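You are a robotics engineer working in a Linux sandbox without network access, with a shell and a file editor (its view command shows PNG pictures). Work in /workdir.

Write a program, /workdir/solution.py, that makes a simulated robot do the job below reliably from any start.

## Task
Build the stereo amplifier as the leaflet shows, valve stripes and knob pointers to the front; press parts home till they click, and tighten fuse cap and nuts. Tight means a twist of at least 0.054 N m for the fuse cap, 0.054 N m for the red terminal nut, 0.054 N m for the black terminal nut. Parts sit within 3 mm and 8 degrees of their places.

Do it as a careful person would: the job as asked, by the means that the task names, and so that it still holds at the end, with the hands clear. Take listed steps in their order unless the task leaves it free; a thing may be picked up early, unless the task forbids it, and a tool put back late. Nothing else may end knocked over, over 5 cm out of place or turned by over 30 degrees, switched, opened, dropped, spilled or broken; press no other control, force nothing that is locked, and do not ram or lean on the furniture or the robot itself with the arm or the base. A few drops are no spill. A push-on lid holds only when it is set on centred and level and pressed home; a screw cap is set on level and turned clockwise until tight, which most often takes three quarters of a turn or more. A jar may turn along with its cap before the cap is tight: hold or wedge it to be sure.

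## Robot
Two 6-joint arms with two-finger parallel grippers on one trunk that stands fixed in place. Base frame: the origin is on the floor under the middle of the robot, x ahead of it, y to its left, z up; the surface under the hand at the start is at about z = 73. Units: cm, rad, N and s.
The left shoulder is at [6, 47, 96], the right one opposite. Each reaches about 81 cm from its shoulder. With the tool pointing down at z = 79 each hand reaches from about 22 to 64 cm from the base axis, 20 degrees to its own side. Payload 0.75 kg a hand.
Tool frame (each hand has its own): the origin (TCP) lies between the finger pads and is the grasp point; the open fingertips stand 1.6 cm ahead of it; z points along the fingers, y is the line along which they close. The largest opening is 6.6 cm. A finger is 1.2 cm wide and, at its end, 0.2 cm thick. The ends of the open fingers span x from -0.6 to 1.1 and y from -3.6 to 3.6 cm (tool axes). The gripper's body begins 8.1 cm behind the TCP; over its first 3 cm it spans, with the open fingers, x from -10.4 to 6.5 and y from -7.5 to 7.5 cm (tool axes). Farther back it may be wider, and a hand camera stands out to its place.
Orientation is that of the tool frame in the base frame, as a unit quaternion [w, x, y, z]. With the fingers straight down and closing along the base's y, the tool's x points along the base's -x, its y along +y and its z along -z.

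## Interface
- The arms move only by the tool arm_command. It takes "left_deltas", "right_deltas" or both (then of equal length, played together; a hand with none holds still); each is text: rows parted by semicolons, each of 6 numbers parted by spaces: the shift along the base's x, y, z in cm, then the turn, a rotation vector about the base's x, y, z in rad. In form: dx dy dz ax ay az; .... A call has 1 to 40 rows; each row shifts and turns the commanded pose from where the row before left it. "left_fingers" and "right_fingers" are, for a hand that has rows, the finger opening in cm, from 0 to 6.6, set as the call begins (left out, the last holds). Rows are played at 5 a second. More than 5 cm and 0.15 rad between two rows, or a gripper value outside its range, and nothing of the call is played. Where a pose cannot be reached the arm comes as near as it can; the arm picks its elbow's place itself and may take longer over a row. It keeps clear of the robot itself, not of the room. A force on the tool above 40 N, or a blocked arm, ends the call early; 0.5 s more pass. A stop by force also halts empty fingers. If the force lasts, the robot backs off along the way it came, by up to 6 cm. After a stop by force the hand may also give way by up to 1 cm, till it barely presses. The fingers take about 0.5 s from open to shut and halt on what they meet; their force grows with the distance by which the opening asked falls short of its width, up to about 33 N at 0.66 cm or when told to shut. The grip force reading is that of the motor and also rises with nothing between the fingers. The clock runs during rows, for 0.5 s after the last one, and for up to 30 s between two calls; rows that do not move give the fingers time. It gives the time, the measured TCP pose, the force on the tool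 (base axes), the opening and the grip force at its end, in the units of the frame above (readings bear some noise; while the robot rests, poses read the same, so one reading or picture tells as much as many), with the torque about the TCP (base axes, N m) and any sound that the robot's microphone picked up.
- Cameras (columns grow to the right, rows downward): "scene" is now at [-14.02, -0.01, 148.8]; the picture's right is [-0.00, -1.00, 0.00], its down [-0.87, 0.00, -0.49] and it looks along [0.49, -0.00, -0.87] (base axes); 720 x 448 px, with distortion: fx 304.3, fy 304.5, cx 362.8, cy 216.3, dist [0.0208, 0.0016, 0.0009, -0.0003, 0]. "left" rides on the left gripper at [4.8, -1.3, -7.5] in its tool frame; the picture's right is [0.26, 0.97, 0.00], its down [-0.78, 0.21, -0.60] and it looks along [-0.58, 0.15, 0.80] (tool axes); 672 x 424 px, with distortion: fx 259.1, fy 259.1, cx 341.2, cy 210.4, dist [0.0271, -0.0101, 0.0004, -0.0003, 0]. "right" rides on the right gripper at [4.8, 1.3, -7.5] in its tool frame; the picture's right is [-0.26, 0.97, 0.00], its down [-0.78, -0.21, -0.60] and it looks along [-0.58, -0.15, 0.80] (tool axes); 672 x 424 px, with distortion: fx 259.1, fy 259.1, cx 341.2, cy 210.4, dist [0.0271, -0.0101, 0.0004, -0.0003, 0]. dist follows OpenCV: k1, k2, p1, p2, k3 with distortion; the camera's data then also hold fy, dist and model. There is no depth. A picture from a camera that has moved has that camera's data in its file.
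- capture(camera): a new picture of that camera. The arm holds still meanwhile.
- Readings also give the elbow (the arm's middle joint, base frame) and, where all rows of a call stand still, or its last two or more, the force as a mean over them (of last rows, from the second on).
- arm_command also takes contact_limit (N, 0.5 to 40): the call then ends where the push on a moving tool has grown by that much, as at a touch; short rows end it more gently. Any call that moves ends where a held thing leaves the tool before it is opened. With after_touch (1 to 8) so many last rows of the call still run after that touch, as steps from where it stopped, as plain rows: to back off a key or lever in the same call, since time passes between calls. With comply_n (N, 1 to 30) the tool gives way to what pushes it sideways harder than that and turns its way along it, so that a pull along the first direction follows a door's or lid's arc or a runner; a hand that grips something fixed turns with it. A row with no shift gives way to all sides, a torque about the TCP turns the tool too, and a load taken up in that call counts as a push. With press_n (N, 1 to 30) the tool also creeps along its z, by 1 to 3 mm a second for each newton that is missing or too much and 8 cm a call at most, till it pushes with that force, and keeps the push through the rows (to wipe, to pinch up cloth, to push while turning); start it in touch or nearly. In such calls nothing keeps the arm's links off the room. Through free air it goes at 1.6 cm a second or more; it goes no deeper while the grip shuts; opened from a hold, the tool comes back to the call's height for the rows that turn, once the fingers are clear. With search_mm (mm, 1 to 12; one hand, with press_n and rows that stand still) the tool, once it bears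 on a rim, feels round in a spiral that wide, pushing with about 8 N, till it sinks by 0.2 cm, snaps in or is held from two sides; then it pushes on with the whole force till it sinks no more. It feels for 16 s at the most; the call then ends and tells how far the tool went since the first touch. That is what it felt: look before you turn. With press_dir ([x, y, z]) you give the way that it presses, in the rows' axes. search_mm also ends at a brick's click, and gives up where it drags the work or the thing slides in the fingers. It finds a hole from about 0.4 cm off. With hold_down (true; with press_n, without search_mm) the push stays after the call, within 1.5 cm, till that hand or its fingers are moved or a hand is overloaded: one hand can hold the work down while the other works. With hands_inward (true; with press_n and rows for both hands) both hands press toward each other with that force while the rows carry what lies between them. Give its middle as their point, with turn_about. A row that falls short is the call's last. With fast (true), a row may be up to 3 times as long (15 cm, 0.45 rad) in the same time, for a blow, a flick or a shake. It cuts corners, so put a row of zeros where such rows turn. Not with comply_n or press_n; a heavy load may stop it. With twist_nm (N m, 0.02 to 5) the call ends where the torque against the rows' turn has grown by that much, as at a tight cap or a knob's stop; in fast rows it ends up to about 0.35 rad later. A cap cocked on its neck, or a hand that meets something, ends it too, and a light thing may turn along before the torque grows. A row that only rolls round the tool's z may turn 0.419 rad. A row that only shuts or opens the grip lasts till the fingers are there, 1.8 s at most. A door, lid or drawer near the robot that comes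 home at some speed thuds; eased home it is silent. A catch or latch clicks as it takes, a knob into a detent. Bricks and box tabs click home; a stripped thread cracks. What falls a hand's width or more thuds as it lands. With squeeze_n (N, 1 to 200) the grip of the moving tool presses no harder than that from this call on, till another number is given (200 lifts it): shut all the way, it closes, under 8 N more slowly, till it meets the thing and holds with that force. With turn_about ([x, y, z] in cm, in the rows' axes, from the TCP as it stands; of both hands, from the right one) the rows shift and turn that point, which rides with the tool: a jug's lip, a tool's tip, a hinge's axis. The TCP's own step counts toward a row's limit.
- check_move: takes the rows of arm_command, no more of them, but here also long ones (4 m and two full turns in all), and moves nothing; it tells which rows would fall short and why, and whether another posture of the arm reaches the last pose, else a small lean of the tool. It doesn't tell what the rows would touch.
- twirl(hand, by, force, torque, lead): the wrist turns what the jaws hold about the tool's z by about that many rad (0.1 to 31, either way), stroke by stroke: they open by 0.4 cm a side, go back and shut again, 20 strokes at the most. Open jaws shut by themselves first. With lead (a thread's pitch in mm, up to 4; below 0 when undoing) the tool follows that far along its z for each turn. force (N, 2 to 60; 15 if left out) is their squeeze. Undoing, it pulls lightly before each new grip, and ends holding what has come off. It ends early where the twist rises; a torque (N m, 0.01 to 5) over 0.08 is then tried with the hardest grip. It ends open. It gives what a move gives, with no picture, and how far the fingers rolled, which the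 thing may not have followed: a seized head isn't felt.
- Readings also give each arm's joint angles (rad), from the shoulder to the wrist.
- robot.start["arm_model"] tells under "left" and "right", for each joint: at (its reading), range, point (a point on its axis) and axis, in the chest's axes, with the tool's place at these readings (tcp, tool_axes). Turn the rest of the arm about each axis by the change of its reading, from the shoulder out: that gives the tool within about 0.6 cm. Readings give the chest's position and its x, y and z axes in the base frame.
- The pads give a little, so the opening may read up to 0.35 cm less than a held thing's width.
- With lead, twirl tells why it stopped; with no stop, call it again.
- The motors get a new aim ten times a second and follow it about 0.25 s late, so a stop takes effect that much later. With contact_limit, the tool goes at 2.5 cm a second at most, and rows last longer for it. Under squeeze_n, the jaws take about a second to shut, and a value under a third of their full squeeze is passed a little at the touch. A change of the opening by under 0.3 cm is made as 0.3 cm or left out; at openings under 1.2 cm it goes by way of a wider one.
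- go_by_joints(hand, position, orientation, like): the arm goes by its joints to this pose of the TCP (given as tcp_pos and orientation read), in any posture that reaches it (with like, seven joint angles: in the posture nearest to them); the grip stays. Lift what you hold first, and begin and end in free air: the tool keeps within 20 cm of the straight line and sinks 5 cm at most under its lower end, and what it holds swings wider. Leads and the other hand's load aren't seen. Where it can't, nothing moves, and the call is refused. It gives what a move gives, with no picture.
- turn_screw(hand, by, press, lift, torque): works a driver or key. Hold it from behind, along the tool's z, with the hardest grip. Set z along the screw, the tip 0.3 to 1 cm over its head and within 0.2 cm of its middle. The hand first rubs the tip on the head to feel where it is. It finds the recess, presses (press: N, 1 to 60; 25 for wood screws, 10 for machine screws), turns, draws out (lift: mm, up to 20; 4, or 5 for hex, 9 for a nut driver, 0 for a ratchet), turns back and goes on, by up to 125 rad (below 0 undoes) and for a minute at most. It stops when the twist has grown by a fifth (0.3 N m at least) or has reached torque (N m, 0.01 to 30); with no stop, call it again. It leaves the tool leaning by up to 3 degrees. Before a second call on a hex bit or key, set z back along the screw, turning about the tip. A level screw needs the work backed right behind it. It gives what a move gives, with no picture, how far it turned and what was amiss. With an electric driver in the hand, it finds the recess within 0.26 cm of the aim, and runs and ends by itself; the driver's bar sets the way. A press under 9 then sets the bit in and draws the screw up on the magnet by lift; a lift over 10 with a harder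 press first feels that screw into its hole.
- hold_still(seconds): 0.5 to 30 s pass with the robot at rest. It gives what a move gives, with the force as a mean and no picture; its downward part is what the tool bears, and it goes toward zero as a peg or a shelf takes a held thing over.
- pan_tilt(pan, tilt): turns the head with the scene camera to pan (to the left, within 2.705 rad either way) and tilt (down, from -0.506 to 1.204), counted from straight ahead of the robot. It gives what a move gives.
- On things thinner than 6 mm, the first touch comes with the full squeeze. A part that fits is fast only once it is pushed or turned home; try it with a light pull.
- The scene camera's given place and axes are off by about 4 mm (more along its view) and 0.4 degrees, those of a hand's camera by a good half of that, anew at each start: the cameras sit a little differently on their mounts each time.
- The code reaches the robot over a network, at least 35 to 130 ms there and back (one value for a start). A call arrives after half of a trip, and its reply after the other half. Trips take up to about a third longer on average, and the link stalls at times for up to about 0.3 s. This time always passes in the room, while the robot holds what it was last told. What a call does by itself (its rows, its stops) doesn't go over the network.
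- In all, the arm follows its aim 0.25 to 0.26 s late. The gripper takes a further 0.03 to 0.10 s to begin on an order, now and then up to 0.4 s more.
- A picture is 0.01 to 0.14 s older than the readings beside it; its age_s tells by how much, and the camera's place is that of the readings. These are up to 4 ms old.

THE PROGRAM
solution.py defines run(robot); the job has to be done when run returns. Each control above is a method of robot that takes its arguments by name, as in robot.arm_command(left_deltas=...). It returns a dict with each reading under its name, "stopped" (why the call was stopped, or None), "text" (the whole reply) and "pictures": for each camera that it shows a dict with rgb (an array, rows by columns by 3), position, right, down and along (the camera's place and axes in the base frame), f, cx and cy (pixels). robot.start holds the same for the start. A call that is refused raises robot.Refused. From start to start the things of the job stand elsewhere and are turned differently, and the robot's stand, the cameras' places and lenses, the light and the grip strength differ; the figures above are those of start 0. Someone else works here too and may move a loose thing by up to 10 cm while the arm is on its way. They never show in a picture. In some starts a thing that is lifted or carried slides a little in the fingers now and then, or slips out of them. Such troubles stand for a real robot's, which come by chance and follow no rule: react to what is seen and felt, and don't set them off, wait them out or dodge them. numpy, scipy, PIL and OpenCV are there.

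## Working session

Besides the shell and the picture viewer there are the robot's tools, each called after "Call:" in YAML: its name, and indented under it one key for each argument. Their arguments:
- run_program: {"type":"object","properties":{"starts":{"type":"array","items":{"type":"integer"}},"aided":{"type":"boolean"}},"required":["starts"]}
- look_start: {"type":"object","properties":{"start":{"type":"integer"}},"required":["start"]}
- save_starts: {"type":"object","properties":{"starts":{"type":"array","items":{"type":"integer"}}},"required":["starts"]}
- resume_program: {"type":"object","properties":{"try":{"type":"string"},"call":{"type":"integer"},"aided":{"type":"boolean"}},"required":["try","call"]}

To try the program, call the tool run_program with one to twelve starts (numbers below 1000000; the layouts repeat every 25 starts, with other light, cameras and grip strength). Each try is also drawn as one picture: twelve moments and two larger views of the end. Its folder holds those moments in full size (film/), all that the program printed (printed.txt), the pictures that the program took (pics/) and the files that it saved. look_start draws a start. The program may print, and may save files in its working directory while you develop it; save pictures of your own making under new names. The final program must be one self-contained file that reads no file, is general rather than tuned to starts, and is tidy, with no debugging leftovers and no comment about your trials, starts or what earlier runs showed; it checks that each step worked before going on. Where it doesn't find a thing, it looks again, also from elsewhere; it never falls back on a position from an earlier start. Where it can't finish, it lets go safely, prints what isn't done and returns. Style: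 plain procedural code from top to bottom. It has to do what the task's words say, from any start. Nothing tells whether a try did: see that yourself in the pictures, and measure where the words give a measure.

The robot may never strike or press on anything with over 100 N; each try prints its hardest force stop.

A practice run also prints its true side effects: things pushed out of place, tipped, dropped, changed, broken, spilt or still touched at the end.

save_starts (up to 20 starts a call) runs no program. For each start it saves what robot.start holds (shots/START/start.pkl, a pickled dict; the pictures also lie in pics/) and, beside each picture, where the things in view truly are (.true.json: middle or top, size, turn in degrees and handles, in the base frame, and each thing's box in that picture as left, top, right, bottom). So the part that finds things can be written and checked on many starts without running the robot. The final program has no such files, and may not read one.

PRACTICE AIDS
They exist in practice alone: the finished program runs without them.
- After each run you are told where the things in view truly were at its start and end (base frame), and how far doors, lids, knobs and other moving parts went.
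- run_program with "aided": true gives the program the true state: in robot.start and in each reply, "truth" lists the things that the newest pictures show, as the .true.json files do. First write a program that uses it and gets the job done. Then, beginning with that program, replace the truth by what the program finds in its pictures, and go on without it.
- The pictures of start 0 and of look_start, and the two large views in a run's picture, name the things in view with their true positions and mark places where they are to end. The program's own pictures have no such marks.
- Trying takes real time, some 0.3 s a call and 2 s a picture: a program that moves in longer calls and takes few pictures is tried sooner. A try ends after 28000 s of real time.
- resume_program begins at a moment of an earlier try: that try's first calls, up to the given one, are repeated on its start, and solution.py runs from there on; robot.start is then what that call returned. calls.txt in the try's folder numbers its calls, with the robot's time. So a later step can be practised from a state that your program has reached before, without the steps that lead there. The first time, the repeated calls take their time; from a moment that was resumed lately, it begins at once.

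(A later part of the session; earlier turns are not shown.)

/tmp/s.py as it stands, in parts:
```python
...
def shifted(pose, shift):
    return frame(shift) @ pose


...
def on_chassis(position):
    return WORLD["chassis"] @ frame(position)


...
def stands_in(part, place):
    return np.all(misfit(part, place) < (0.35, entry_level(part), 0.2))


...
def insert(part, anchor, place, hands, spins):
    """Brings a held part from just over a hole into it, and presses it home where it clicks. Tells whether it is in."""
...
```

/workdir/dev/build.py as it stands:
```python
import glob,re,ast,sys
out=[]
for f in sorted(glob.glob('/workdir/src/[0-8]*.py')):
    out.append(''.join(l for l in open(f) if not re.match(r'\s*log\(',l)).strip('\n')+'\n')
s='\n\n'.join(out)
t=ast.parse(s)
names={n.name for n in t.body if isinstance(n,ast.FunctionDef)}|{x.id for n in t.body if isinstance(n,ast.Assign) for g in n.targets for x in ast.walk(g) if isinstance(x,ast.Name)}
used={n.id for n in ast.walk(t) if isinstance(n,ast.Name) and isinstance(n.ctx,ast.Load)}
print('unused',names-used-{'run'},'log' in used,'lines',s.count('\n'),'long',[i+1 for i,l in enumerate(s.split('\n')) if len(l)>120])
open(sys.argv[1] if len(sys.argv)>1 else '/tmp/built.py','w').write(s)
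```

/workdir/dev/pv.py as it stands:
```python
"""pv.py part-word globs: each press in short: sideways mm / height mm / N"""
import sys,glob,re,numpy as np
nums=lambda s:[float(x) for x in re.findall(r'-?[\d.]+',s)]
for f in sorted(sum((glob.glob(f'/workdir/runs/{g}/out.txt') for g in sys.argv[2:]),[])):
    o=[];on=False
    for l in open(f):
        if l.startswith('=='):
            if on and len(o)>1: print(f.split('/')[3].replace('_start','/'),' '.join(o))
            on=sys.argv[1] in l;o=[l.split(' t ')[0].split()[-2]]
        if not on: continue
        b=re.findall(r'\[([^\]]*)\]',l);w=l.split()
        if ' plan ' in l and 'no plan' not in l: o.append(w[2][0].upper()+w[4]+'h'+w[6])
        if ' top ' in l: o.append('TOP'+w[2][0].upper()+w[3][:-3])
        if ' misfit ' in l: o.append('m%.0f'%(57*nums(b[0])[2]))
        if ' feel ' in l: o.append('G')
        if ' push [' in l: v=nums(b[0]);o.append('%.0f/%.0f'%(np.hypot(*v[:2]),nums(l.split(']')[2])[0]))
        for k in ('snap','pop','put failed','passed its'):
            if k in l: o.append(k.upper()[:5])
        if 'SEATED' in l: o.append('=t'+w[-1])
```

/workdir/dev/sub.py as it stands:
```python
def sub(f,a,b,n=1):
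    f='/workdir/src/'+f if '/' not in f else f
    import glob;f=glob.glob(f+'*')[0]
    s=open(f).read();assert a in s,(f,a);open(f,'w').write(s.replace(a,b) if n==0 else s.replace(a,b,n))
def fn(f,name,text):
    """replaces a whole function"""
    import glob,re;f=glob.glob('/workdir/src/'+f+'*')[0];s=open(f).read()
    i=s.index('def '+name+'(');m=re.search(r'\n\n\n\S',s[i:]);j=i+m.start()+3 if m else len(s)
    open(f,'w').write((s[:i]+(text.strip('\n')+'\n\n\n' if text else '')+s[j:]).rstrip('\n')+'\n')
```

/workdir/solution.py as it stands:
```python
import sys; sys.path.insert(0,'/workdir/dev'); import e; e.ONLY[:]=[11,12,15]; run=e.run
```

```bash
cd /workdir; cat src/80*.py; cat src/42*.py; cat dev/o.sh
```

```text
# ---------------------------------------------------------------------------
# The job.
# ---------------------------------------------------------------------------

def search_everywhere(need):
    search(WORLD["bench"][:3, 3], 100, need)


def nearest_loose(name, seat):
    loose = [part for part in WORLD["parts"] if part["name"] == name and not part["fitted"]]
    return min(loose, key=lambda part: np.linalg.norm((part["pose"] - on_chassis(seat))[:3, 3]), default=None)


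def fasten(part, seat):
    """Presses or screws home a part that stands in its seat, and looks at it again."""
    if part["fastening"] == "screw" and not part["fast"]:
        part["fast"] = screw_down(part, on_chassis(seat))
        inspect(part)
    if part["fastening"] == "click" and not (part["fast"] and np.all(misfit(part, on_chassis(seat)) < 0.6 * ALLOWED)):
        press_on_top(part, seat)
        inspect(part)


def refasten(near):
    """Where a part was heard to spring loose, presses the fitted parts again, the nearest first."""
    latched = [part for part in WORLD["parts"] if part["fitted"] and part["fastening"] == "click"]
    for part in sorted(latched, key=lambda part: math.dist(part["seat"], near))[:5]:
        if WORLD["clicks"] < len(latched):
            part["fast"] = False
            press_on_top(part, part["seat"])
    if WORLD["clicks"] < len(latched):
        print("A part was heard to spring loose, and has not clicked again.")
    WORLD["clicks"] = len(latched)


def bring_on(part, seat):
    """Takes a part to its seat or on toward it, or else makes room around it. Tells whether the part got on.
    A valve that lies on its stripe is first stood in its rack."""
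    model, move = obstacles(part), None
    if part["name"].endswith("valve") and part["pose"][2, 2] < 0.9 and part["margin"] < 8:
        for hole in resting_places(part, model, False):
            move = move or plan_transfer(dict(part, symmetry=len(SPINS)), hole, model)
    move = move or plan_transfer(part, on_chassis(seat), model)
    if move:
        return transfer(part, move)
    log("no plan")
    near = neighbours(part)
    for count, other in enumerate(near, 1):
        if plan_transfer(part, on_chassis(seat), obstacles(part, *near[:count])):
            move = plan_transfer(other, None, obstacles(other)) if inspect(other) else None
            if move:
                transfer(other, move)
                return False
    if hole_at(part, part["pose"]) is None:
        roll_out(part)
    return False


def carry_out(name, seat):
    """Fits one part, trying again where something goes amiss. Tells whether it is fast in its place."""
    setbacks, searches = 0, 0
    for _ in range(14):
        part = nearest_loose(name, seat)
        if not part or not (inspect(part) or part["fast"]):
            if part and setbacks < 3:
                search(middle_of(part), 14, 3)
            if not nearest_loose(name, seat) or setbacks >= 3:
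                if searches == 3:
                    break
                search_everywhere(4 + searches)
                searches += 1
            setbacks += 1
            continue
        if stands_in(part, on_chassis(seat)) or part["fast"]:
            fasten(part, seat)
            off, allowed = misfit(part, on_chassis(seat)), (0.8 + 0.1 * min(setbacks, 2)) * ALLOWED
            log("seated", part, off)
            if (part["fast"] or part["fastening"] == "loose") and np.all(off < allowed):
                part.update(fitted=True, seat=seat)
                refasten(seat)
                return True
            setbacks += 1
            if part["fastening"] == "screw" and off[1] < 0.6 * part["proud"]:
                continue
        setbacks += not bring_on(part, seat)
    return False


def run(robot):
    set_up_arms(robot)
    steps = list(STEPS)
    try:
        if find_bench():
            calibrate_arms()
            for need in (2.5, 5):
                if len(WORLD["parts"]) < len(STEPS):
                    search_everywhere(need)
            while steps and carry_out(*steps[0]):
                steps.pop(0)
    except (robot.Refused, ValueError, IndexError, cv2.error) as error:
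        print("Had to stop:", error)
    if "bench" in WORLD:
        for arm in ARMS.values():
            if arm["load"]:
                put_away(arm["load"], part_pose(arm["load"]))
        for hand in SIDE:
            make_way(hand)
    print("Not done: " + ", ".join(name for name, _ in steps) if steps else "The amplifier is built.")
# ---------------------------------------------------------------------------
# The parts. A part's origin is the middle of the face that it is seated on; as
# fitted, its z points up and its stripe or pointer faces -x.
# ---------------------------------------------------------------------------

BLUE, CREAM, GREEN, IRON = (50, 80, 165), (240, 225, 190), (40, 150, 55), (85, 85, 92)
EBONY, GOLD, CHALK = (60, 50, 48), (200, 160, 60), (300, 300, 300)


def kind(solids, radius, grips, rise, proud, fastening="click", symmetry=24, pushes=5):
    """Its radius and the heights to grip it at, the best first; how high over its seat it meets the rim,
    and how high it stands there before it is fastened; its number of like ways round;
    and how many ever harder pushes it takes while it is held by its sides."""
    model = joined(solids)
    foot, top = height_span(model)
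    return {"model": model, "radius": radius, "grips": grips, "rise": rise, "proud": proud, "fastening": fastening,
            "symmetry": symmetry, "pushes": pushes, "foot": foot, "top": top}


def rod(low, high, radius, colour, **more):
    return cylinder(0, 0, low, high, radius, colour, **more)


def nut(colour):
    return kind([rod(0.33, 1.58, 0.88, colour), rod(0, 0.33, 0.6, colour), rod(-0.005, 1.585, 0.24, HOLE)],
                0.88, (1.05, 0.7), 1.05, 0.6, "screw")


def valve(bulb, dome, plate, mica, base, **handling):
    """A valve, from the profiles of its glass, the heights and size of its plate, and its base."""
    return kind([lathed(bulb, GLASS, weight=0.5), lathed(bulb[-1:] + dome, SHINY), box(0, 0, *plate, IRON, weight=0.5)]
                + [rod(z, z + 0.03, mica, SHINY, weight=0.5) for z in (plate[0] - 0.03, plate[1])] + base,
                symmetry=1, **handling)


def octal_base(colour):
    return [rod(0, 1.95, 1.53, colour), box(-1.57, 0, 0.16, 1.93, 0.02, 0.44, WHITE),
            rod(-1.35, 0, 0.95, SHINY, weight=0)]


KINDS = {
    "cartridge fuse": kind([rod(0.63, 2.56, 0.29, GLASS), rod(0, 0.63, 0.3, SHINY), rod(2.56, 3.19, 0.3, SHINY)],
                           0.3, (2.75,), 1.65, 0.4, "loose"),
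    "pilot lamp jewel": kind([rod(0, 0.87, 0.89, SHINY), rod(-0.63, 0, 0.47, SHINY),
                              lathed([(0.87, 0.75), (1.32, 0.56), (1.51, 0.1)], GREEN)],
                             0.89, (0.68,), 0.63, 0.2, pushes=3),
    "fuse cap": kind([rod(0, 2.48, 0.97, BLACK), rod(-0.005, 0.1, 0.6, HOLE)],
                     0.97, (1.6, 1.0, 2.0), 0.7, 0.35, "screw"),
    "black terminal nut": nut(BLACK),
    "red terminal nut": nut(RED),
    "pointer knob": kind([lathed([(0, 1.43), (1.92, 1.37), (2.09, 1.23)], CREAM),
                          box(-0.73, 0, 2.09, 2.11, 1.32, 0.26, BLACK)], 1.43, (1.3, 0.8), 1.4, 0.2, symmetry=1),
    "output transformer": kind([box(0, 0, 0, 5.06, 5.12, 5.12, IRON, fillet=0.3), box(0, 0, 5.06, 5.08, 0.6, 4, GOLD)]
                               + [cylinder(0, y, -1.05, 0, 0.17, BRASS) for y in (-1.5, 1.5)],
                               2.56, (2.7, 3.8, 1.5), 0.92, 0.16, symmetry=2),
    "smoothing capacitor": kind([rod(0, 5.78, 1.46, BLUE, fillet=0.15), rod(5.78, 5.8, 1.2, WHITE)],
                                1.46, (4.0, 2.8, 4.9, 1.4), 1.15, 0.1),
    "valve shield": kind([rod(0, 6.27, 1.38, SHINY), rod(-0.005, 0.1, 1.25, BLACK), rod(6.2, 6.275, 0.56, HOLE)],
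                         1.38, (4.4, 3.1, 5.4, 1.5), 5.9, 0.2),
    "small driver valve": valve([(0, 1.04), (4.1, 1.04)], [(4.62, 0.74), (4.93, 0.2)], (0.73, 3.3, 0.59, 1.27), 0.81,
                                [box(-1.05, 0, 0.15, 1.95, 0.02, 0.43, CHALK, weight=0.6),
                                 rod(-0.65, 0, 0.6, SHINY, weight=0)],
                                radius=1.04, grips=(1.4, 2.4, 3.5), rise=0.65, proud=0.33, pushes=1),
    "output valve": valve([(1.95, 1.46), (6.8, 1.46)], [(7.62, 1.2), (7.92, 0.5)], (2.82, 5.95, 1.0, 1.73), 1.2,
                          octal_base(EBONY), radius=1.46, grips=(4.6, 6.0), rise=1.35, proud=0.2),
    "rectifier valve": valve([(1.95, 1.4), (4.84, 1.93), (5.93, 1.99), (7.6, 1.61)], [(8.63, 1.07), (9.12, 0.23)],
                             (2.95, 6.55, 1.0, 1.78), 1.18, octal_base(BROWN),
                             radius=1.97, grips=(5.4,), rise=1.35, proud=0.2),
}

# The leaflet's steps: each part and its seat on the chassis.
STEPS = [("cartridge fuse", (-6.4, 0, 0.1)),
         ("fuse cap", (-6.4, 0, 1.05)), ("pilot lamp jewel", (-4.2, -15, 0.75)),
         ("red terminal nut", (-1.8, 15, 0.7)), ("black terminal nut", (-6.4, 15, 0.7)),
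         ("pointer knob", (-6, -9.8, 0.2)), ("pointer knob", (-6, 9.8, 0.2)),
         ("output transformer", (7, -13.3, 1.28)), ("output transformer", (7, 13.3, 1.28)),
         ("smoothing capacitor", (7, -7, 0.05)), ("smoothing capacitor", (7, 7, 0.05)),
         ("small driver valve", (-2.6, 5.3, 0.92)), ("small driver valve", (-2.6, -5.3, 0.92)),
         ("valve shield", (-2.6, 5.3, 0.05)), ("valve shield", (-2.6, -5.3, 0.05)),
         ("output valve", (0, -10.5, 1.45)), ("rectifier valve", (0, 0, 1.45)), ("output valve", (0, 10.5, 1.45))]

# How far a part may be off its seat sideways, upward and by angle, and the twist in N m that is taken for tight.
ALLOWED = np.array([0.3, 0.3, np.radians(8)])
TIGHT = 0.08

# The holes of the racks: where a part that stands in one has its origin.
RACK_HOLES = [("output valve", (7.3, 39, -3.65)), ("output valve", (7.3, 31.5, -3.65)),
              ("rectifier valve", (7.3, 24, -3.65)),
              ("small driver valve", (7.3, -23, -4.04)), ("small driver valve", (7.3, -29.5, -4.04)),
              ("cartridge fuse", (7.3, -35.5, MAT_LEVEL)), ("pilot lamp jewel", (7.3, -40.5, -4.04))]


def on_bench(position, turn=None):
    return WORLD["bench"] @ frame(position, turn)


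def on_chassis(position):
    return WORLD["chassis"] @ frame(position)


def hole_at(part, pose):
    """The hole of a rack or the seat that a part would stand in at a pose, or None."""
    holes = [on_bench(hole) for name, hole in RACK_HOLES if name == part["name"]]
    holes += [on_chassis(seat) for name, seat in STEPS if name == part["name"]]
    return next((hole for hole in holes if pose[2, 2] > 0.9 and np.linalg.norm((hole - pose)[:3, 3]) < 1), None)


def vacant(hole, *left_out):
    return room(parts_model(*left_out), np.r_[hole[:3, 3] + Z, 1][None], 1)[0] > 0


def rim_height(part, pose):
    return 0 if hole_at(part, pose) is None else part["rise"]


def place_chassis(pose):
    """Notes where the chassis stands; what is fitted goes along with it."""
    for part in WORLD["parts"]:
        if part["fitted"]:
            part["pose"] = pose @ inverse(WORLD["chassis"]) @ part["pose"]
    WORLD["chassis"] = pose
    WORLD["fixtures"] = joined([placed(chassis_model(), pose), placed(bench_model(), WORLD["bench"])])


def new_part(name, pose):
    return dict(KINDS[name], name=name, pose=pose, hand=None, fast=False, fitted=False, tried=[])


def part_pose(part):
    """Where a part is. The pose of a held part is kept in its hand's tool frame."""
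    return true_tool(part["hand"]) @ part["pose"] if part["hand"] else part["pose"]


def middle_of(part, pose=None):
    return apply(part_pose(part) if pose is None else pose, Z * part["top"] / 2)


def parts_model(*left_out):
    return joined([chosen(WORLD["fixtures"], slice(0))]
                  + [placed(part["model"], part_pose(part)) for part in WORLD["parts"]
                     if not any(part is other for other in left_out)])


def obstacles(*left_out):
    return joined([WORLD["fixtures"], WORLD["surroundings"], parts_model(*left_out)])
#!/bin/bash
# o.sh run from to : the log between two call numbers
awk -v a=$2 -v b=$3 '{n=$1; gsub(/[][]/,"",n); if (n ~ /^[0-9]+$/) c=n+0; if (c>=a && c<=b) print}' /workdir/runs/$1/out.txt | grep -Ev "${4:- sink | cand }" | sed -E 's/; the commanded pose is now the measured one//; s/\(the readings are from after the stop\)//; s/tool went since the first touch//; s/it sank and bears again, or is held from two sides/sank/' | cut -c1-170
```

```bash
cd /workdir; wc -l runs/032_start61/out.txt; dev/o.sh 032_start61 0 330 | grep -v "^ *$" | head -90
```

```text
760 runs/032_start61/out.txt
  85 SEARCH 26 views reach 100 missing []
== cartridge fuse 0 85 t 185.6 cpu 19
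== fuse cap 0 85 t 185.6 cpu 19
== pilot lamp jewel -15 85 t 185.6 cpu 19
== red terminal nut 15 85 t 185.6 cpu 19
== black terminal nut 15 85 t 185.6 cpu 19
== pointer knob -9.8 85 t 185.6 cpu 19
== pointer knob 9.8 85 t 185.6 cpu 19
== output transformer -13.3 85 t 185.6 cpu 19
== output transformer 13.3 85 t 185.6 cpu 19
== smoothing capacitor -7 85 t 185.6 cpu 19
== smoothing capacitor 7 85 t 185.6 cpu 19
== small driver valve 5.3 85 t 185.6 cpu 19
  89 inspect [87, 89] [0.61 0.67] d [0.2 0.1 0.0] [0 -0 15] [0.70 15.04] [7.3 -23.0 -1.5] t0 y-75 TRUE [7.3 -23.0 -1.9] yaw -75.0 tilt 0
  89 plan right pitch -35 h 1.1 w 2.08 to [-2.6 5.3 0.9]
  91 before [91] [0.68] d [-0.1 -0.1 -0.0] [0 0 -1] [0.59]
    107 hover [0.1 1.4 0.4] [0.2 0.2 0.9] 2 F [4 0 2]
  108 grip [0.13 -0.03 -0.05] 1.96
  114 held [114] [0.67] d [-0.0 0.1 0.4] [0 0 -0] [0.68]
  118 held [117, 118] [0.64 0.62] d [-0.1 -0.5 -0.3] [-1 0 -0] [0.63]
  121 held [120, 121] [0.60 0.62] d [-0.2 -0.2 0.0] [-0 0 -0] [0.63]
    128 hover [0.4 0.0 6.7] [-0.4 0.6 -0.7] 6 F [4 3 7]
    131 push [-0.0 -0.3 4.7] [0.0 0.4 -0.0] 10 F [6 6 10]
  135 held [134, 135] [0.52 0.62] d [0.4 0.6 0.1] [0 -0 -0] [0.63]
  135 misfit [0.02 0.54 0.01] True True False
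    136 push [0.3 0.3 4.6] [0.3 -0.0 0.3] 10 F [8 10 11]
  139 held [138, 139] [0.47 0.61] d [0.1 0.0 0.0] [0 -0 0] [0.63]
  139 misfit [0.04 0.48 0.01] False True False
    140 push [-0.2 -0.6 4.4] [0.2 -0.0 0.1] 8 F [-3 -2 8]
  143 held [142, 143] [0.52 0.61] d [0.2 0.1 0.0] [1 -1 0] [0.62]
  143 misfit [0.02 0.47 0.02] False True False
  155 inspect [153, 155] [0.71 0.67] d [0.2 -0.3 0.3] [-2 0 -1] [0.55 12.76] [-2.6 5.3 3.9] t1 y-90 TRUE [-2.6 5.3 3.5] yaw -89.0 tilt 1
  157 inspect [153, 155, 157] [0.71 0.67 0.65] d [-0.2 0.3 0.1] [0 -0 1] [0.57 22.49] [-2.6 5.3 3.9] t1 y-89 TRUE [-2.6 5.3 3.5] yaw -89.0 tilt 1
  157 plan left pitch -25 h 1.0 w 2.08 to [-2.6 5.3 0.9]
  159 before [159] [0.67] d [0.1 -0.1 0.0] [-0 -0 -0] [0.59]
    168 hover [0.4 -0.2 0.3] [0.5 0.2 -0.0] 1 F [4 -4 2]
  169 grip [0.05 -0.01 0.01] 1.93
  175 held [175] [0.66] d [0.1 -0.5 1.0] [-1 1 -1] [0.49]
  179 held [178, 179] [0.61 0.70] d [-0.1 0.1 -0.0] [0 0 0] [0.54]
  182 held [181, 182] [0.60 0.69] d [-0.1 -0.1 -0.1] [-0 0 0] [0.55]
    190 hover [0.1 -0.6 6.3] [-0.3 0.3 0.2] 3 F [7 -6 4]
    193 push [-0.2 0.0 5.1] [-0.0 -0.1 -0.0] 9 F [4 -4 10]
   [194] ['the left : [0.05, -0.06, -0.13]']
    195 feel [-0.4 0.0 3.9] [1.3 1.2 -0.9] 2 F [-5 4 1]
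  203 held [202, 203] [0.55 0.68] d [0.4 -0.1 0.2] [0 -1 -0] [0.59]
  203 misfit [0.05 0.44 0.03] True True False
   [204] ['heard: snap']
    204 push [0.0 -0.2 1.6] [0.2 0.1 -0.3] 9 F [6 -7 10]
  207 held [206, 207] [0.55 0.68] d [0.2 -0.2 0.0] [-0 -0 -0] [0.62]
  207 misfit [0.06 0.16 0.01] False True True
  219 inspect [217, 219] [0.63 0.68] d [0.1 -0.1 -0.0] [-0 -0 -1] [0.57 14.62] [-2.6 5.2 3.5] t1 y-91 TRUE [-2.6 5.3 3.2] yaw -90.0 tilt 1
  221 inspect [217, 219, 221] [0.63 0.68 0.63] d [-0.2 0.5 0.1] [0 -0 2] [0.58 20.79] [-2.6 5.3 3.5] t1 y-90 TRUE [-2.6 5.3 3.2] yaw -90.0 tilt 1
  221 SEATED True [0.2 1.6 0.9] TRUE [-2.6 5.3 3.2] yaw -90.0 tilt 1
== small driver valve -5.3 221 t 403.2 cpu 32
  226 inspect [224, 226] [0.74 0.75] d [0.4 -0.3 0.1] [-0 -1 -23] [0.71 12.32] [7.3 -29.5 -1.5] t0 y-120 TRUE [7.3 -29.5 -1.9] yaw -120.0 tilt 0
  229 inspect [224, 226, 229] [0.74 0.75 0.72] d [-0.1 -0.1 -0.0] [-0 0 -0] [0.69 18.94] [7.3 -29.5 -1.5] t0 y-120 TRUE [7.3 -29.5 -1.9] yaw -120.0 tilt 0
  229 plan right pitch -15 h 1.0 w 2.08 to [-2.6 -5.3 0.9]
  231 before [231] [0.76] d [-0.3 0.4 -0.1] [0 -0 -0] [0.56]
    239 hover [-0.5 0.3 -0.8] [0.8 -1.4 0.7] 2 F [-9 -3 2]
  240 grip [-0.06 -0.04 -0.06] 1.93
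  247 held [247] [0.78] d [-0.3 -0.1 -0.2] [-0 1 -0] [0.65]
  251 held [250, 251] [0.65 0.62] d [-0.1 -0.3 -0.4] [-1 1 -0] [0.58]
  254 held [253, 254] [0.64 0.63] d [0.2 0.1 0.0] [0 -0 -0] [0.59]
    259 hover [-0.4 0.1 6.7] [0.3 -0.7 -0.2] 5 F [7 7 6]
    263 push [0.2 -0.2 5.1] [0.2 -0.2 0.2] 7 F [-2 -2 7]
   [264] ['the right : [0.02, -0.08, -0.21]']
    265 feel [-0.6 -1.2 3.4] [-0.5 1.6 0.9] -1 F [-2 -1 -1]
  272 held [271, 272] [0.60 0.63] d [0.8 0.7 1.1] [3 -3 -0] [0.62]
  272 misfit [0.03 0.46 0.05] True True False
    273 push [-0.1 -0.3 5.9] [0.1 0.4 -0.2] 13 F [-2 -1 13]
  276 held [275, 276] [0.59 0.62] d [0.0 -0.0 -0.0] [-0 -0 -0] [0.62]
  276 misfit [0.05 0.64 0.01] False False False
  281 held [280, 281] [0.65 0.63] d [-0.2 0.0 0.1] [0 0 -0] [0.61]
  284 held [283, 284] [0.61 0.62] d [0.1 -0.0 -0.1] [-0 0 -0] [0.61]
    294 hover [-0.2 -0.3 6.4] [-0.5 -0.1 0.3] 4 F [11 11 6]
    297 push [0.1 -0.1 5.7] [-0.4 0.1 0.2] 11 F [-7 -5 10]
    298 push [0.2 -0.0 5.2] [-0.3 0.1 3.9] 9 F [-2 -2 8]
    299 push [0.2 0.0 5.0] [-0.0 0.2 6.5] 10 F [6 5 11]
    300 push [0.0 -0.2 4.8] [-0.1 0.2 10.5] 10 F [-8 -7 9]
  304 held [303, 304] [0.60 0.62] d [0.2 0.4 0.5] [0 -1 0] [0.61]
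  304 misfit [0.02 0.52 0.02] True True False
    305 push [0.3 0.0 4.9] [0.3 0.2 -1.3] 11 F [-6 -4 10]
  308 held [307, 308] [0.62 0.61] d [0.1 0.1 -0.1] [0 -0 0] [0.59]
  308 misfit [0.02 0.53 0.02] False False False
  313 held [312, 313] [0.68 0.64] d [0.0 0.0 -0.1] [-0 0 -0] [0.62]
  316 held [315, 316] [0.64 0.62] d [0.1 -0.0 0.1] [0 -0 0] [0.63]
    323 hover [-0.0 0.2 6.5] [-0.4 0.2 0.1] 3 F [8 8 4]
    326 push [0.5 -0.2 4.7] [-0.0 0.0 0.0] 11 F [2 3 11]
  330 held [329, 330] [0.61 0.60] d [0.1 0.0 -0.0] [-0 -0 0] [0.61]
  330 misfit [0.03 0.47 0.00] True True False
```

```bash
cd /workdir; diff dev/src_031/65_handle.py src/65_handle.py; diff dev/src_031/42_parts.py src/42_parts.py; cat src/62*.py
```

```text
8a9,10
> # The pushes, in N, with which a part is pressed home.
> PUSHES = (8, 14, 19, 23, 26, 29, 31)
102c104,105
<     """Aims the joints so that a point of the tool, kept over its place in a goal pose, pushes straight down."""
---
>     """Aims the joints so that a point of the tool, kept over its place in a goal pose, pushes straight down.
>     Tells whether that was played to its end."""
107,108c110
<     play(hand, [(arm["q"] if np.isnan(q[0]) else q) + lead], pace=0.2, rest=1)
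<     log("push", hand, point, goal, bearing(hand))
---
>     return not play(hand, [(arm["q"] if np.isnan(q[0]) else q) + lead], pace=0.2, rest=1)["cut short"]
144a147
>             log("push", hand, point, goal, bearing(hand))
155,170c158,167
< def press_home(hand, point, goal, clicks, lowest, highest):
<     """Pushes harder and harder, easing what grows sideways, until more than so many clicks have been heard.
<     Gives up where the tool slips aside, or is not between the given heights over a goal pose."""
<     arm, slopes = ARMS[hand], point_slopes(hand, point)
<     for k in range(12):
<         more = min(4.5, 34 - bearing(hand), 38 - np.linalg.norm(arm["force"]))
<         if k < 2:
<             push_down(hand, point, goal, 8 + 7 * k)
<             first = arm["force"]
<         else:
<             change = 0.5 * (arm["force"] - first) * (1, 1, 0) - more * Z
<             if more < 1 or not shift_aim(hand, [slopes.T * GIVE @ slopes @ change / 100]):
<                 break
<             log("push", hand, point, goal, bearing(hand))
<         if (WORLD["clicks"] > clicks or not lowest < height_over(hand, point, goal) < highest
<                 or np.linalg.norm(offset_from(hand, point, goal)) > 0.35):
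---
> def press_home(hand, point, goal, clicks, forces, heights, leeway):
>     """Pushes harder and harder until more than so many clicks have been heard, and leans against any slipping.
>     Gives up where the tool is not between the given heights over a goal pose, or has slipped too far aside."""
>     aim = goal
>     for force in forces:
>         played = push_down(hand, point, aim, force)
>         aside = offset_from(hand, point, goal)
>         log("push", hand, point, goal, bearing(hand))
>         if (WORLD["clicks"] > clicks or not played or np.linalg.norm(ARMS[hand]["force"]) > 34
>                 or not heights[0] < height_over(hand, point, goal) < heights[1] or np.linalg.norm(aside) > leeway):
171a169
>         aim = shifted(aim, -0.6 * aside)
228c226,227
<         press_home(hand, point, goal, clicks, height_over(hand, point, goal) - 0.5, part["rise"] - 0.1)
---
>         heights = height_over(hand, point, goal) - 0.5, part["rise"] - 0.1
>         press_home(hand, point, goal, clicks, PUSHES[:part["pushes"]], heights, 0.3)
311,315c310,311
<     if part["fast"]:
<         for force in (8, 14):
<             push_down(hand, FINGERTIP, goal, force)
<     else:
<         press_home(hand, FINGERTIP, goal, clicks, -0.9, np.inf)
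---
>     press_home(hand, FINGERTIP, goal, clicks, PUSHES[:2] if part["fast"] else PUSHES, (-0.9, np.inf),
>                0.3 + 0.06 * part["top"])
10c10
< def kind(solids, radius, grips, rise, proud, fastening="click", symmetry=24):
---
> def kind(solids, radius, grips, rise, proud, fastening="click", symmetry=24, pushes=5):
12c12,13
<     and how high it stands there before it is fastened; and its number of like ways round."""
---
>     and how high it stands there before it is fastened; its number of like ways round;
>     and how many ever harder pushes it takes while it is held by its sides."""
16c17
<             "symmetry": symmetry, "foot": foot, "top": top}
---
>             "symmetry": symmetry, "pushes": pushes, "foot": foot, "top": top}
45c46
<                              0.89, (0.68,), 0.63, 0.2),
---
>                              0.89, (0.68,), 0.63, 0.2, pushes=3),
54c55
<                                2.56, (2.7, 3.8, 1.5), 1.05, 0.27, symmetry=2),
---
>                                2.56, (2.7, 3.8, 1.5), 0.92, 0.16, symmetry=2),
62c63
<                                 radius=1.04, grips=(1.4, 2.4, 3.5), rise=0.65, proud=0.33),
---
>                                 radius=1.04, grips=(1.4, 2.4, 3.5), rise=0.65, proud=0.33, pushes=1),
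75c76
<          ("output transformer", (7, -13.3, 1.15)), ("output transformer", (7, 13.3, 1.15)),
---
>          ("output transformer", (7, -13.3, 1.28)), ("output transformer", (7, 13.3, 1.28)),
# ---------------------------------------------------------------------------
# Looking at a part closely, where it rests and in the hand.
# ---------------------------------------------------------------------------

# How far a part may shift and turn in the fingers, about the tool's axes.
GRIP_SPREAD = np.array([0.25, 0.06, 0.25, 0.03, 0.12, 0.03])


def axis_points(part, shares):
    return apply(part_pose(part), np.outer(shares, Z * part["top"]))


def look_closely(part, views):
    """One more view of a resting part, from a new direction that tells which way round it is."""
    target = middle_of(part)
    distance = 7 + part["top"] + 1.5 * part["radius"]
    eyes = eyes_around(target, (distance, distance + 5), (20, 35, 50, 70))
    ways = unit(eyes - target)
    local = ways @ part["pose"][:3, :3]
    telling = -local[:, 0] if part["name"].endswith("valve") else np.abs(local[:, 2])
    costs = (0.2 * np.linalg.norm(eyes - target, axis=1) - 2.5 * np.minimum(telling, 0.8)
             - 4 * share_seen(obstacles(part), axis_points(part, (0.1, 0.5, 1)), eyes))
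    for view in views:
        costs += 3 * np.exp(-np.sum((ways - unit(view["pose"][:3, 3] - target)) ** 2, 1) / 0.4)
    for hand in sorted(SIDE, key=lambda hand: np.linalg.norm(shoulder(hand) - target)):
        make_way(hand)
        if look_from(hand, target, eyes, costs):
            return [take_view(hand)]
    return []


def neighbours(part):
    """The loose parts near a part, the nearest first."""
    distances = [(np.linalg.norm(middle_of(other) - middle_of(part)), k) for k, other in enumerate(WORLD["parts"])
                 if other is not part and not other["fitted"]]
    return [WORLD["parts"][k] for distance, k in sorted(distances) if distance < 10]


def refit(part, views, spread):
    """The pose and the match of a resting part that may have moved a little."""
    return fit_pose(part["model"], views, joined([WORLD["fixtures"], parts_model(part)]), part["pose"],
                    frame(middle_of(part)), spread)


def inspect(part):
    """Finds out just how a part and its neighbours rest. Tells whether it is about where it was thought to be."""
    views, least = look_closely(part, []), 0.35
    for round_ in range(4 if views else 0):
        views += look_closely(part, views)
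        guess = hole_at(part, part["pose"])
        if round_ == 0 and guess is None:
            maps = [tint_map(view) for view in views]
            strike_off(maps, parts_model(part))
            guess = likeliest_pose(part, maps, ground_grid(0.5, middle_of(part), 2))
            least = least if guess is None else 0.22
        fits = [resting_pose(part, pose, views) for pose in (guess, part["pose"]) if pose is not None]
        pose, match, margin = fits[-1] if fits[-1][1] > fits[0][1] + 0.03 * part["fast"] else fits[0]
        log("inspect", part, pose, views, match, margin)
        if match < least:
            return False
        part.update(pose=pose, margin=margin)
        if margin > 15:
            break
    for other in neighbours(part) if views else []:
        pose, match = refit(other, views, 0.5 * RESTING_SPREAD)
        if match > 0.5:
            other["pose"] = pose
    return bool(views)


def watch(part):
    """Has the free hand look at a held part's foot, across the other's line of sight. Tells whether it can."""
    hand, target = part["hand"], part_pose(part)[:3, 3]
    balls = moved_balls(true_tool(hand), SHUT_HAND + ARMS[hand]["opening"] * HAND_SPREAD)
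    model = joined([obstacles(part)] + [solid(BALL, ball[:3], [ball[3]] * 3, SHINY) for ball in balls])
    eyes = eyes_around(target, (11, 14, 18, 23), (12, 22, 35, 50))
    own = unit((true_tool(hand) @ camera_mount(hand))[:3, 3] - target)
    points = np.vstack([axis_points(part, (0, 0.25, 0.5)), target + part["radius"] * np.array([X, Y, -X, -Y])])
    costs = (0.2 * np.linalg.norm(eyes - target, axis=1) + 2 * (unit(eyes - target) @ own) ** 2
             - 6 * share_seen(model, points, eyes))
    return look_from(OTHER[hand], target + 0.2 * part["top"] * Z, eyes, costs)


def measure_in_hand(part, views):
    """Fits a held part's pose to views taken where the hand now is. Where the fit is poor, the part may have
    swung or slid far in the fingers. Tells whether the views show it about as well as earlier ones did."""
    tool = true_tool(part["hand"])
    pivot, others = tool @ frame(pinch_point(part)), joined([WORLD["fixtures"], parts_model(part)])
    near = [(0, 0, 0.4, 0), (0, 0, 1, 0.02), (-0.3, 0, 1, 0.07), (0.3, 0, 1, 0.07)]
    far = [(pitch, slide * part["top"], 1, 0.15) for pitch in (-0.9, -0.6, -0.3, 0, 0.3, 0.6, 0.9)
           for slide in (-0.15, 0, 0.15)]
    fits = [(0.25, part_pose(part))]
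    for guesses in (near, far):
        for pitch, slide, share, doubt in guesses:
            guess = stepped(part_pose(part) @ frame(slide * Z), pivot, np.r_[0, 0, 0, pitch * Y])
            pose, match = fit_pose(part["model"], views, others, guess, pivot, share * GRIP_SPREAD)
            fits.append((match - doubt, pose))
        match, pose = max(fits, key=lambda fit: fit[0])
        if match > 0.42:
            break
    log("held", part, pose, views, match)
    part.update(pose=inverse(tool) @ pose, match=max(match, part["match"]))
    return match > 0.5 * part["match"]
```

```bash
cd /workdir; for r in runs/029_* runs/031_*; do awk -v r=$(basename $r) '/^== /{on=($0 ~ /small driver/); if(on) printf("\n%s: ", r)} on && /misfit/{gsub(/[][]/,""); printf("%s%s%s ", $4, ($6=="True"?"f":""), ($8=="True"?"*":""))} on && /SEATED/{gsub(/[][]/,""); printf("| S %s ", $5)}' $r/out.txt; done; echo; python dev/pv.py "small driver" 'runs/031_*' | head -60 | cut -c1-200
```

```text
029_start10: 0.75 0.06f* | S 0.4 
029_start10: 0.45f 0.15* | S 1.4 
029_start11: 0.50f 0.28 0.73 0.50f 0.22* | S 0.9 
029_start11: 0.49f 0.14* | S 0.7 
029_start13: 0.39f 0.13* | S 1.1 
029_start13: 0.46f 0.10* | S 0.8 
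029_start14: 0.82 0.45f 0.14* | S 0.5 
029_start14: 0.37f 0.08* | S 1.0 
029_start16: 0.43f 0.10* | S 1.3 
029_start16: 0.54f 0.14* | S 1.3 
029_start3: 0.65f 0.11* | S 0.9 
029_start3: 0.38f 0.05* | S 0.5 
029_start4: 0.49f 0.01f 0.43f 0.15* | S 1.5 
029_start4: 0.43f 0.06* | S 0.8 
029_start5: 0.50f 0.38 0.05f 0.40f 0.10* | S 1.2 
029_start5: 0.40f 0.11* | S 1.2 
029_start7: 0.44f 0.44 0.06* | S 0.7 
029_start7: 0.45f 0.10* | S 1.1 
029_start8: 0.43f 0.11* | S 0.9 
029_start8: 0.67f 0.78 0.43f 0.07* | S 0.7 
031_start15: 0.41f 0.25* | S 0.6 
031_start15: 0.50f 0.09* | S 0.9 
031_start17: 0.47f -0.62 0.50f 0.25 0.75 0.50f 0.08* | S 1.0 
031_start17: 
031_start18: 0.51f 0.15* | S 0.4 
031_start18: 0.56f 0.06* | S 0.7 
031_start19: 0.55f 0.06* | S 0.6 
031_start19: 0.47f 0.09* | S 0.8 
031_start25: 0.62f 0.08* | S 0.7 
031_start25: 0.48f 0.08* | S 0.6 
031_start26: 0.61f -0.01f 0.44f 0.18* | S 0.6 
031_start26: 0.51f 0.13* | S 1.3 
031_start27: 0.54 0.49f 0.13* | S 1.4 
031_start27: 0.42f 0.58 0.17f 0.04* | S 0.8 
031_start31: 0.48f 0.36f 0.01* | S 0.4 
031_start31: 0.50f 0.08* | S 0.8 
031_start34: 0.56f 0.11* | S 1.3 
031_start34: 0.45f 0.07* | S 0.6 
031_start37: 0.45f 0.08* | S 0.9 
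031_start37: 0.49f 0.07* | S 0.6 
031_start38: 0.41f 0.11* | S 1.3 
031_start38: 0.42f 0.12* | S 1.0 
031_start61: 0.63f 0.28 0.09f 1.48 0.46f 0.08* | S 1.1 
031_start61: 0.45f 0.16* | S 1.3 
```

```bash
cd /workdir; python - <<'E'
import sys; sys.path.insert(0,'dev')
from sub import sub
sub('42','rise=0.65, proud=0.33, pushes=1','rise=0.6, proud=0.33, pushes=3',1)
sub('42','(-2.6, 5.3, 0.92)','(-2.6, 5.3, 1.0)',1)
sub('42','(-2.6, -5.3, 0.92)','(-2.6, -5.3, 1.0)',1)
sub('65','PUSHES[:part["pushes"]], heights, 0.3)','PUSHES[:part["pushes"]], heights, 0.22)',1)
sub('80','if stands_in(part, on_chassis(seat)) or part["fast"]:','if stands_in(part, shifted(on_chassis(seat), 0.1 * Z)) or part["fast"]:',1)
E
python dev/build.py /tmp/s.py; echo "import sys; sys.path.insert(0,'/workdir/dev'); import e; run=e.run" > solution.py; cat dev/e.py; cat dev/pv.py
```

```text
unused set() False lines 2305 long []
from x import *
from t import *
import traceback
def start_no(): return int(os.getcwd().split('start')[-1].split('_')[0])
def f1(a,n=1): return '['+' '.join(('%.'+str(n)+'f')%v for v in np.ravel(a))+']'
def log(tag,*a):
    R=WORLD['robot']
    if tag in ('inspect','held','before'):
        part,pose,views=a[:3];d=difference(pose,part_pose(part))
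        R.note('fit',dict(tag=tag,name=part['name'],pose=pose,guess=part_pose(part),views=[v['n'] for v in views],match=a[3],index=[p is part for p in WORLD['parts']].index(True)))
        print(' ',R.n,tag,[v['n'] for v in views],f1([v['match'] for v in views],2),'d',f1(d[:3]*10),f1(np.degrees(d[3:]),0),f1(a[3:],2),*([where(part,pose),truth_line(dict(part,pose=pose))] if tag=='inspect' else []))
    elif tag in ('sink','push','hover','feel'):
        h,p,goal,f=a;T=true_tool(h)
        print('   ',R.n,tag,f1((apply(T,p)-apply(goal,p))*10),f1(np.degrees(difference(T,goal)[3:])),'%.0f'%f,'F',f1(ARMS[h]['force'],0))
    elif tag=='stroke':
        h,p,goal,r,k=a;T=true_tool(h)
        print('   ',R.n,tag,k,f1((apply(T,p)-apply(goal,p))*10),'tq',r[h+'_torque'],'F',f1(ARMS[h]['force'],0),ARMS[h]['opening'])
    elif tag=='candidate': print('      cand',a[0]['name'],where(a[0],a[1]),f1(a[2:],2))
    elif tag=='search':
        R.note('survey',[v['n'] for v in a[0]]);names=[n for n,_ in STEPS]
        for p in WORLD['parts']: names.remove(p['name'])
        print(' ',R.n,'SEARCH',len(a[0]),'views reach',a[1],'missing',names)
    elif tag=='plan': m=a[0];print(' ',R.n,'plan',m['hand'],'pitch %.0f'%pitch_of(m['grasp']),'h %.1f'%apply(m['grasp'],FINGERTIP)[2],'w',m['width'],'to '+f1(apply(inverse(WORLD['bench']),m['place'][:3,3])))
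    elif tag=='seated': print(' ',R.n,'SEATED',a[0]['fast'],f1(a[1]*(10,10,57.3)),truth_line(a[0]))
    else: print(' ',R.n,tag,*[f1(x,2) if isinstance(x,np.ndarray) else '%.2f'%x if isinstance(x,float) else x for x in a])
L.log=log
def yaw_of(pose): return np.degrees(wrap(np.arctan2(pose[1,0],pose[0,0])-np.pi/2))
def where(part,pose): return f1(apply(inverse(WORLD['bench']),middle_of(part,pose)))+' t%.0f'%np.degrees(np.arccos(np.clip(pose[2,2],-1,1)))+(' y%.0f'%yaw_of(pose) if part['symmetry']<=2 else '')
def truth_line(part):
    R=WORLD['robot'];c=[x for x in R.truth or [] if x['name']==part['name']]
    if not c: return ''
    b=WORLD['bench'][:3,3];o=min([np.array(v) for v in ((38.4,10,79.2),(48.4,0,79.2),(53.4,0,79.2))],key=lambda v:np.linalg.norm(v-b))
    t=min(c,key=lambda x:np.linalg.norm(x['centre']-o-middle_of(part)+b));return f"TRUE {f1(t['centre']-o)} yaw {t['yaw']} tilt {t['tilt']}"
_carry=L.carry_out
def carry(name,seat):
    R=WORLD['robot'];print('==',name,seat[1],R.n,'t',R.t,'cpu %.0f'%time.process_time())
    if ONLY and STEPS.index((name,seat)) not in ONLY: return True
    R.note('state',dict(WORLD={k:v for k,v in WORLD.items() if k!='robot'},ARMS=ARMS,step=STEPS.index((name,seat))))
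    try:
        if not _carry(name,seat): print('  STEP FAILED')
    except Exception:
        traceback.print_exc(file=sys.stdout)
        for h in SIDE:
            if ARMS[h]['load']: let_go(ARMS[h]['load'],h)
    return not os.path.exists('/workdir/STOP')
L.carry_out=carry
ONLY=[]
def run(robot):
    sys.stdout=open('out.txt','w',1);R=Rec(robot);L.run(R);print('END',R.n,'t',R.t,'cpu %.0f'%time.process_time())
"""pv.py part-word globs: each press in short: sideways mm / height mm / N"""
import sys,glob,re,numpy as np
nums=lambda s:[float(x) for x in re.findall(r'-?[\d.]+',s)]
for f in sorted(sum((glob.glob(f'/workdir/runs/{g}/out.txt') for g in sys.argv[2:]),[])):
    o=[];on=False
    for l in open(f):
        if l.startswith('=='):
            if on and len(o)>1: print(f.split('/')[3].replace('_start','/'),' '.join(o))
            on=sys.argv[1] in l;o=[l.split(' t ')[0].split()[-2]]
        if not on: continue
        b=re.findall(r'\[([^\]]*)\]',l);w=l.split()
        if ' plan ' in l and 'no plan' not in l: o.append(w[2][0].upper()+w[4]+'h'+w[6])
        if ' top ' in l: o.append('TOP'+w[2][0].upper()+w[3][:-3])
        if ' misfit ' in l: o.append('m%.0f'%(57*nums(b[0])[2]))
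        if ' feel ' in l: o.append('G')
        if ' push [' in l: v=nums(b[0]);o.append('%.0f/%.0f'%(np.hypot(*v[:2]),nums(l.split(']')[2])[0]))
        for k in ('snap','pop','put failed','passed its'):
            if k in l: o.append(k.upper()[:5])
        if 'SEATED' in l: o.append('=t'+w[-1])
```

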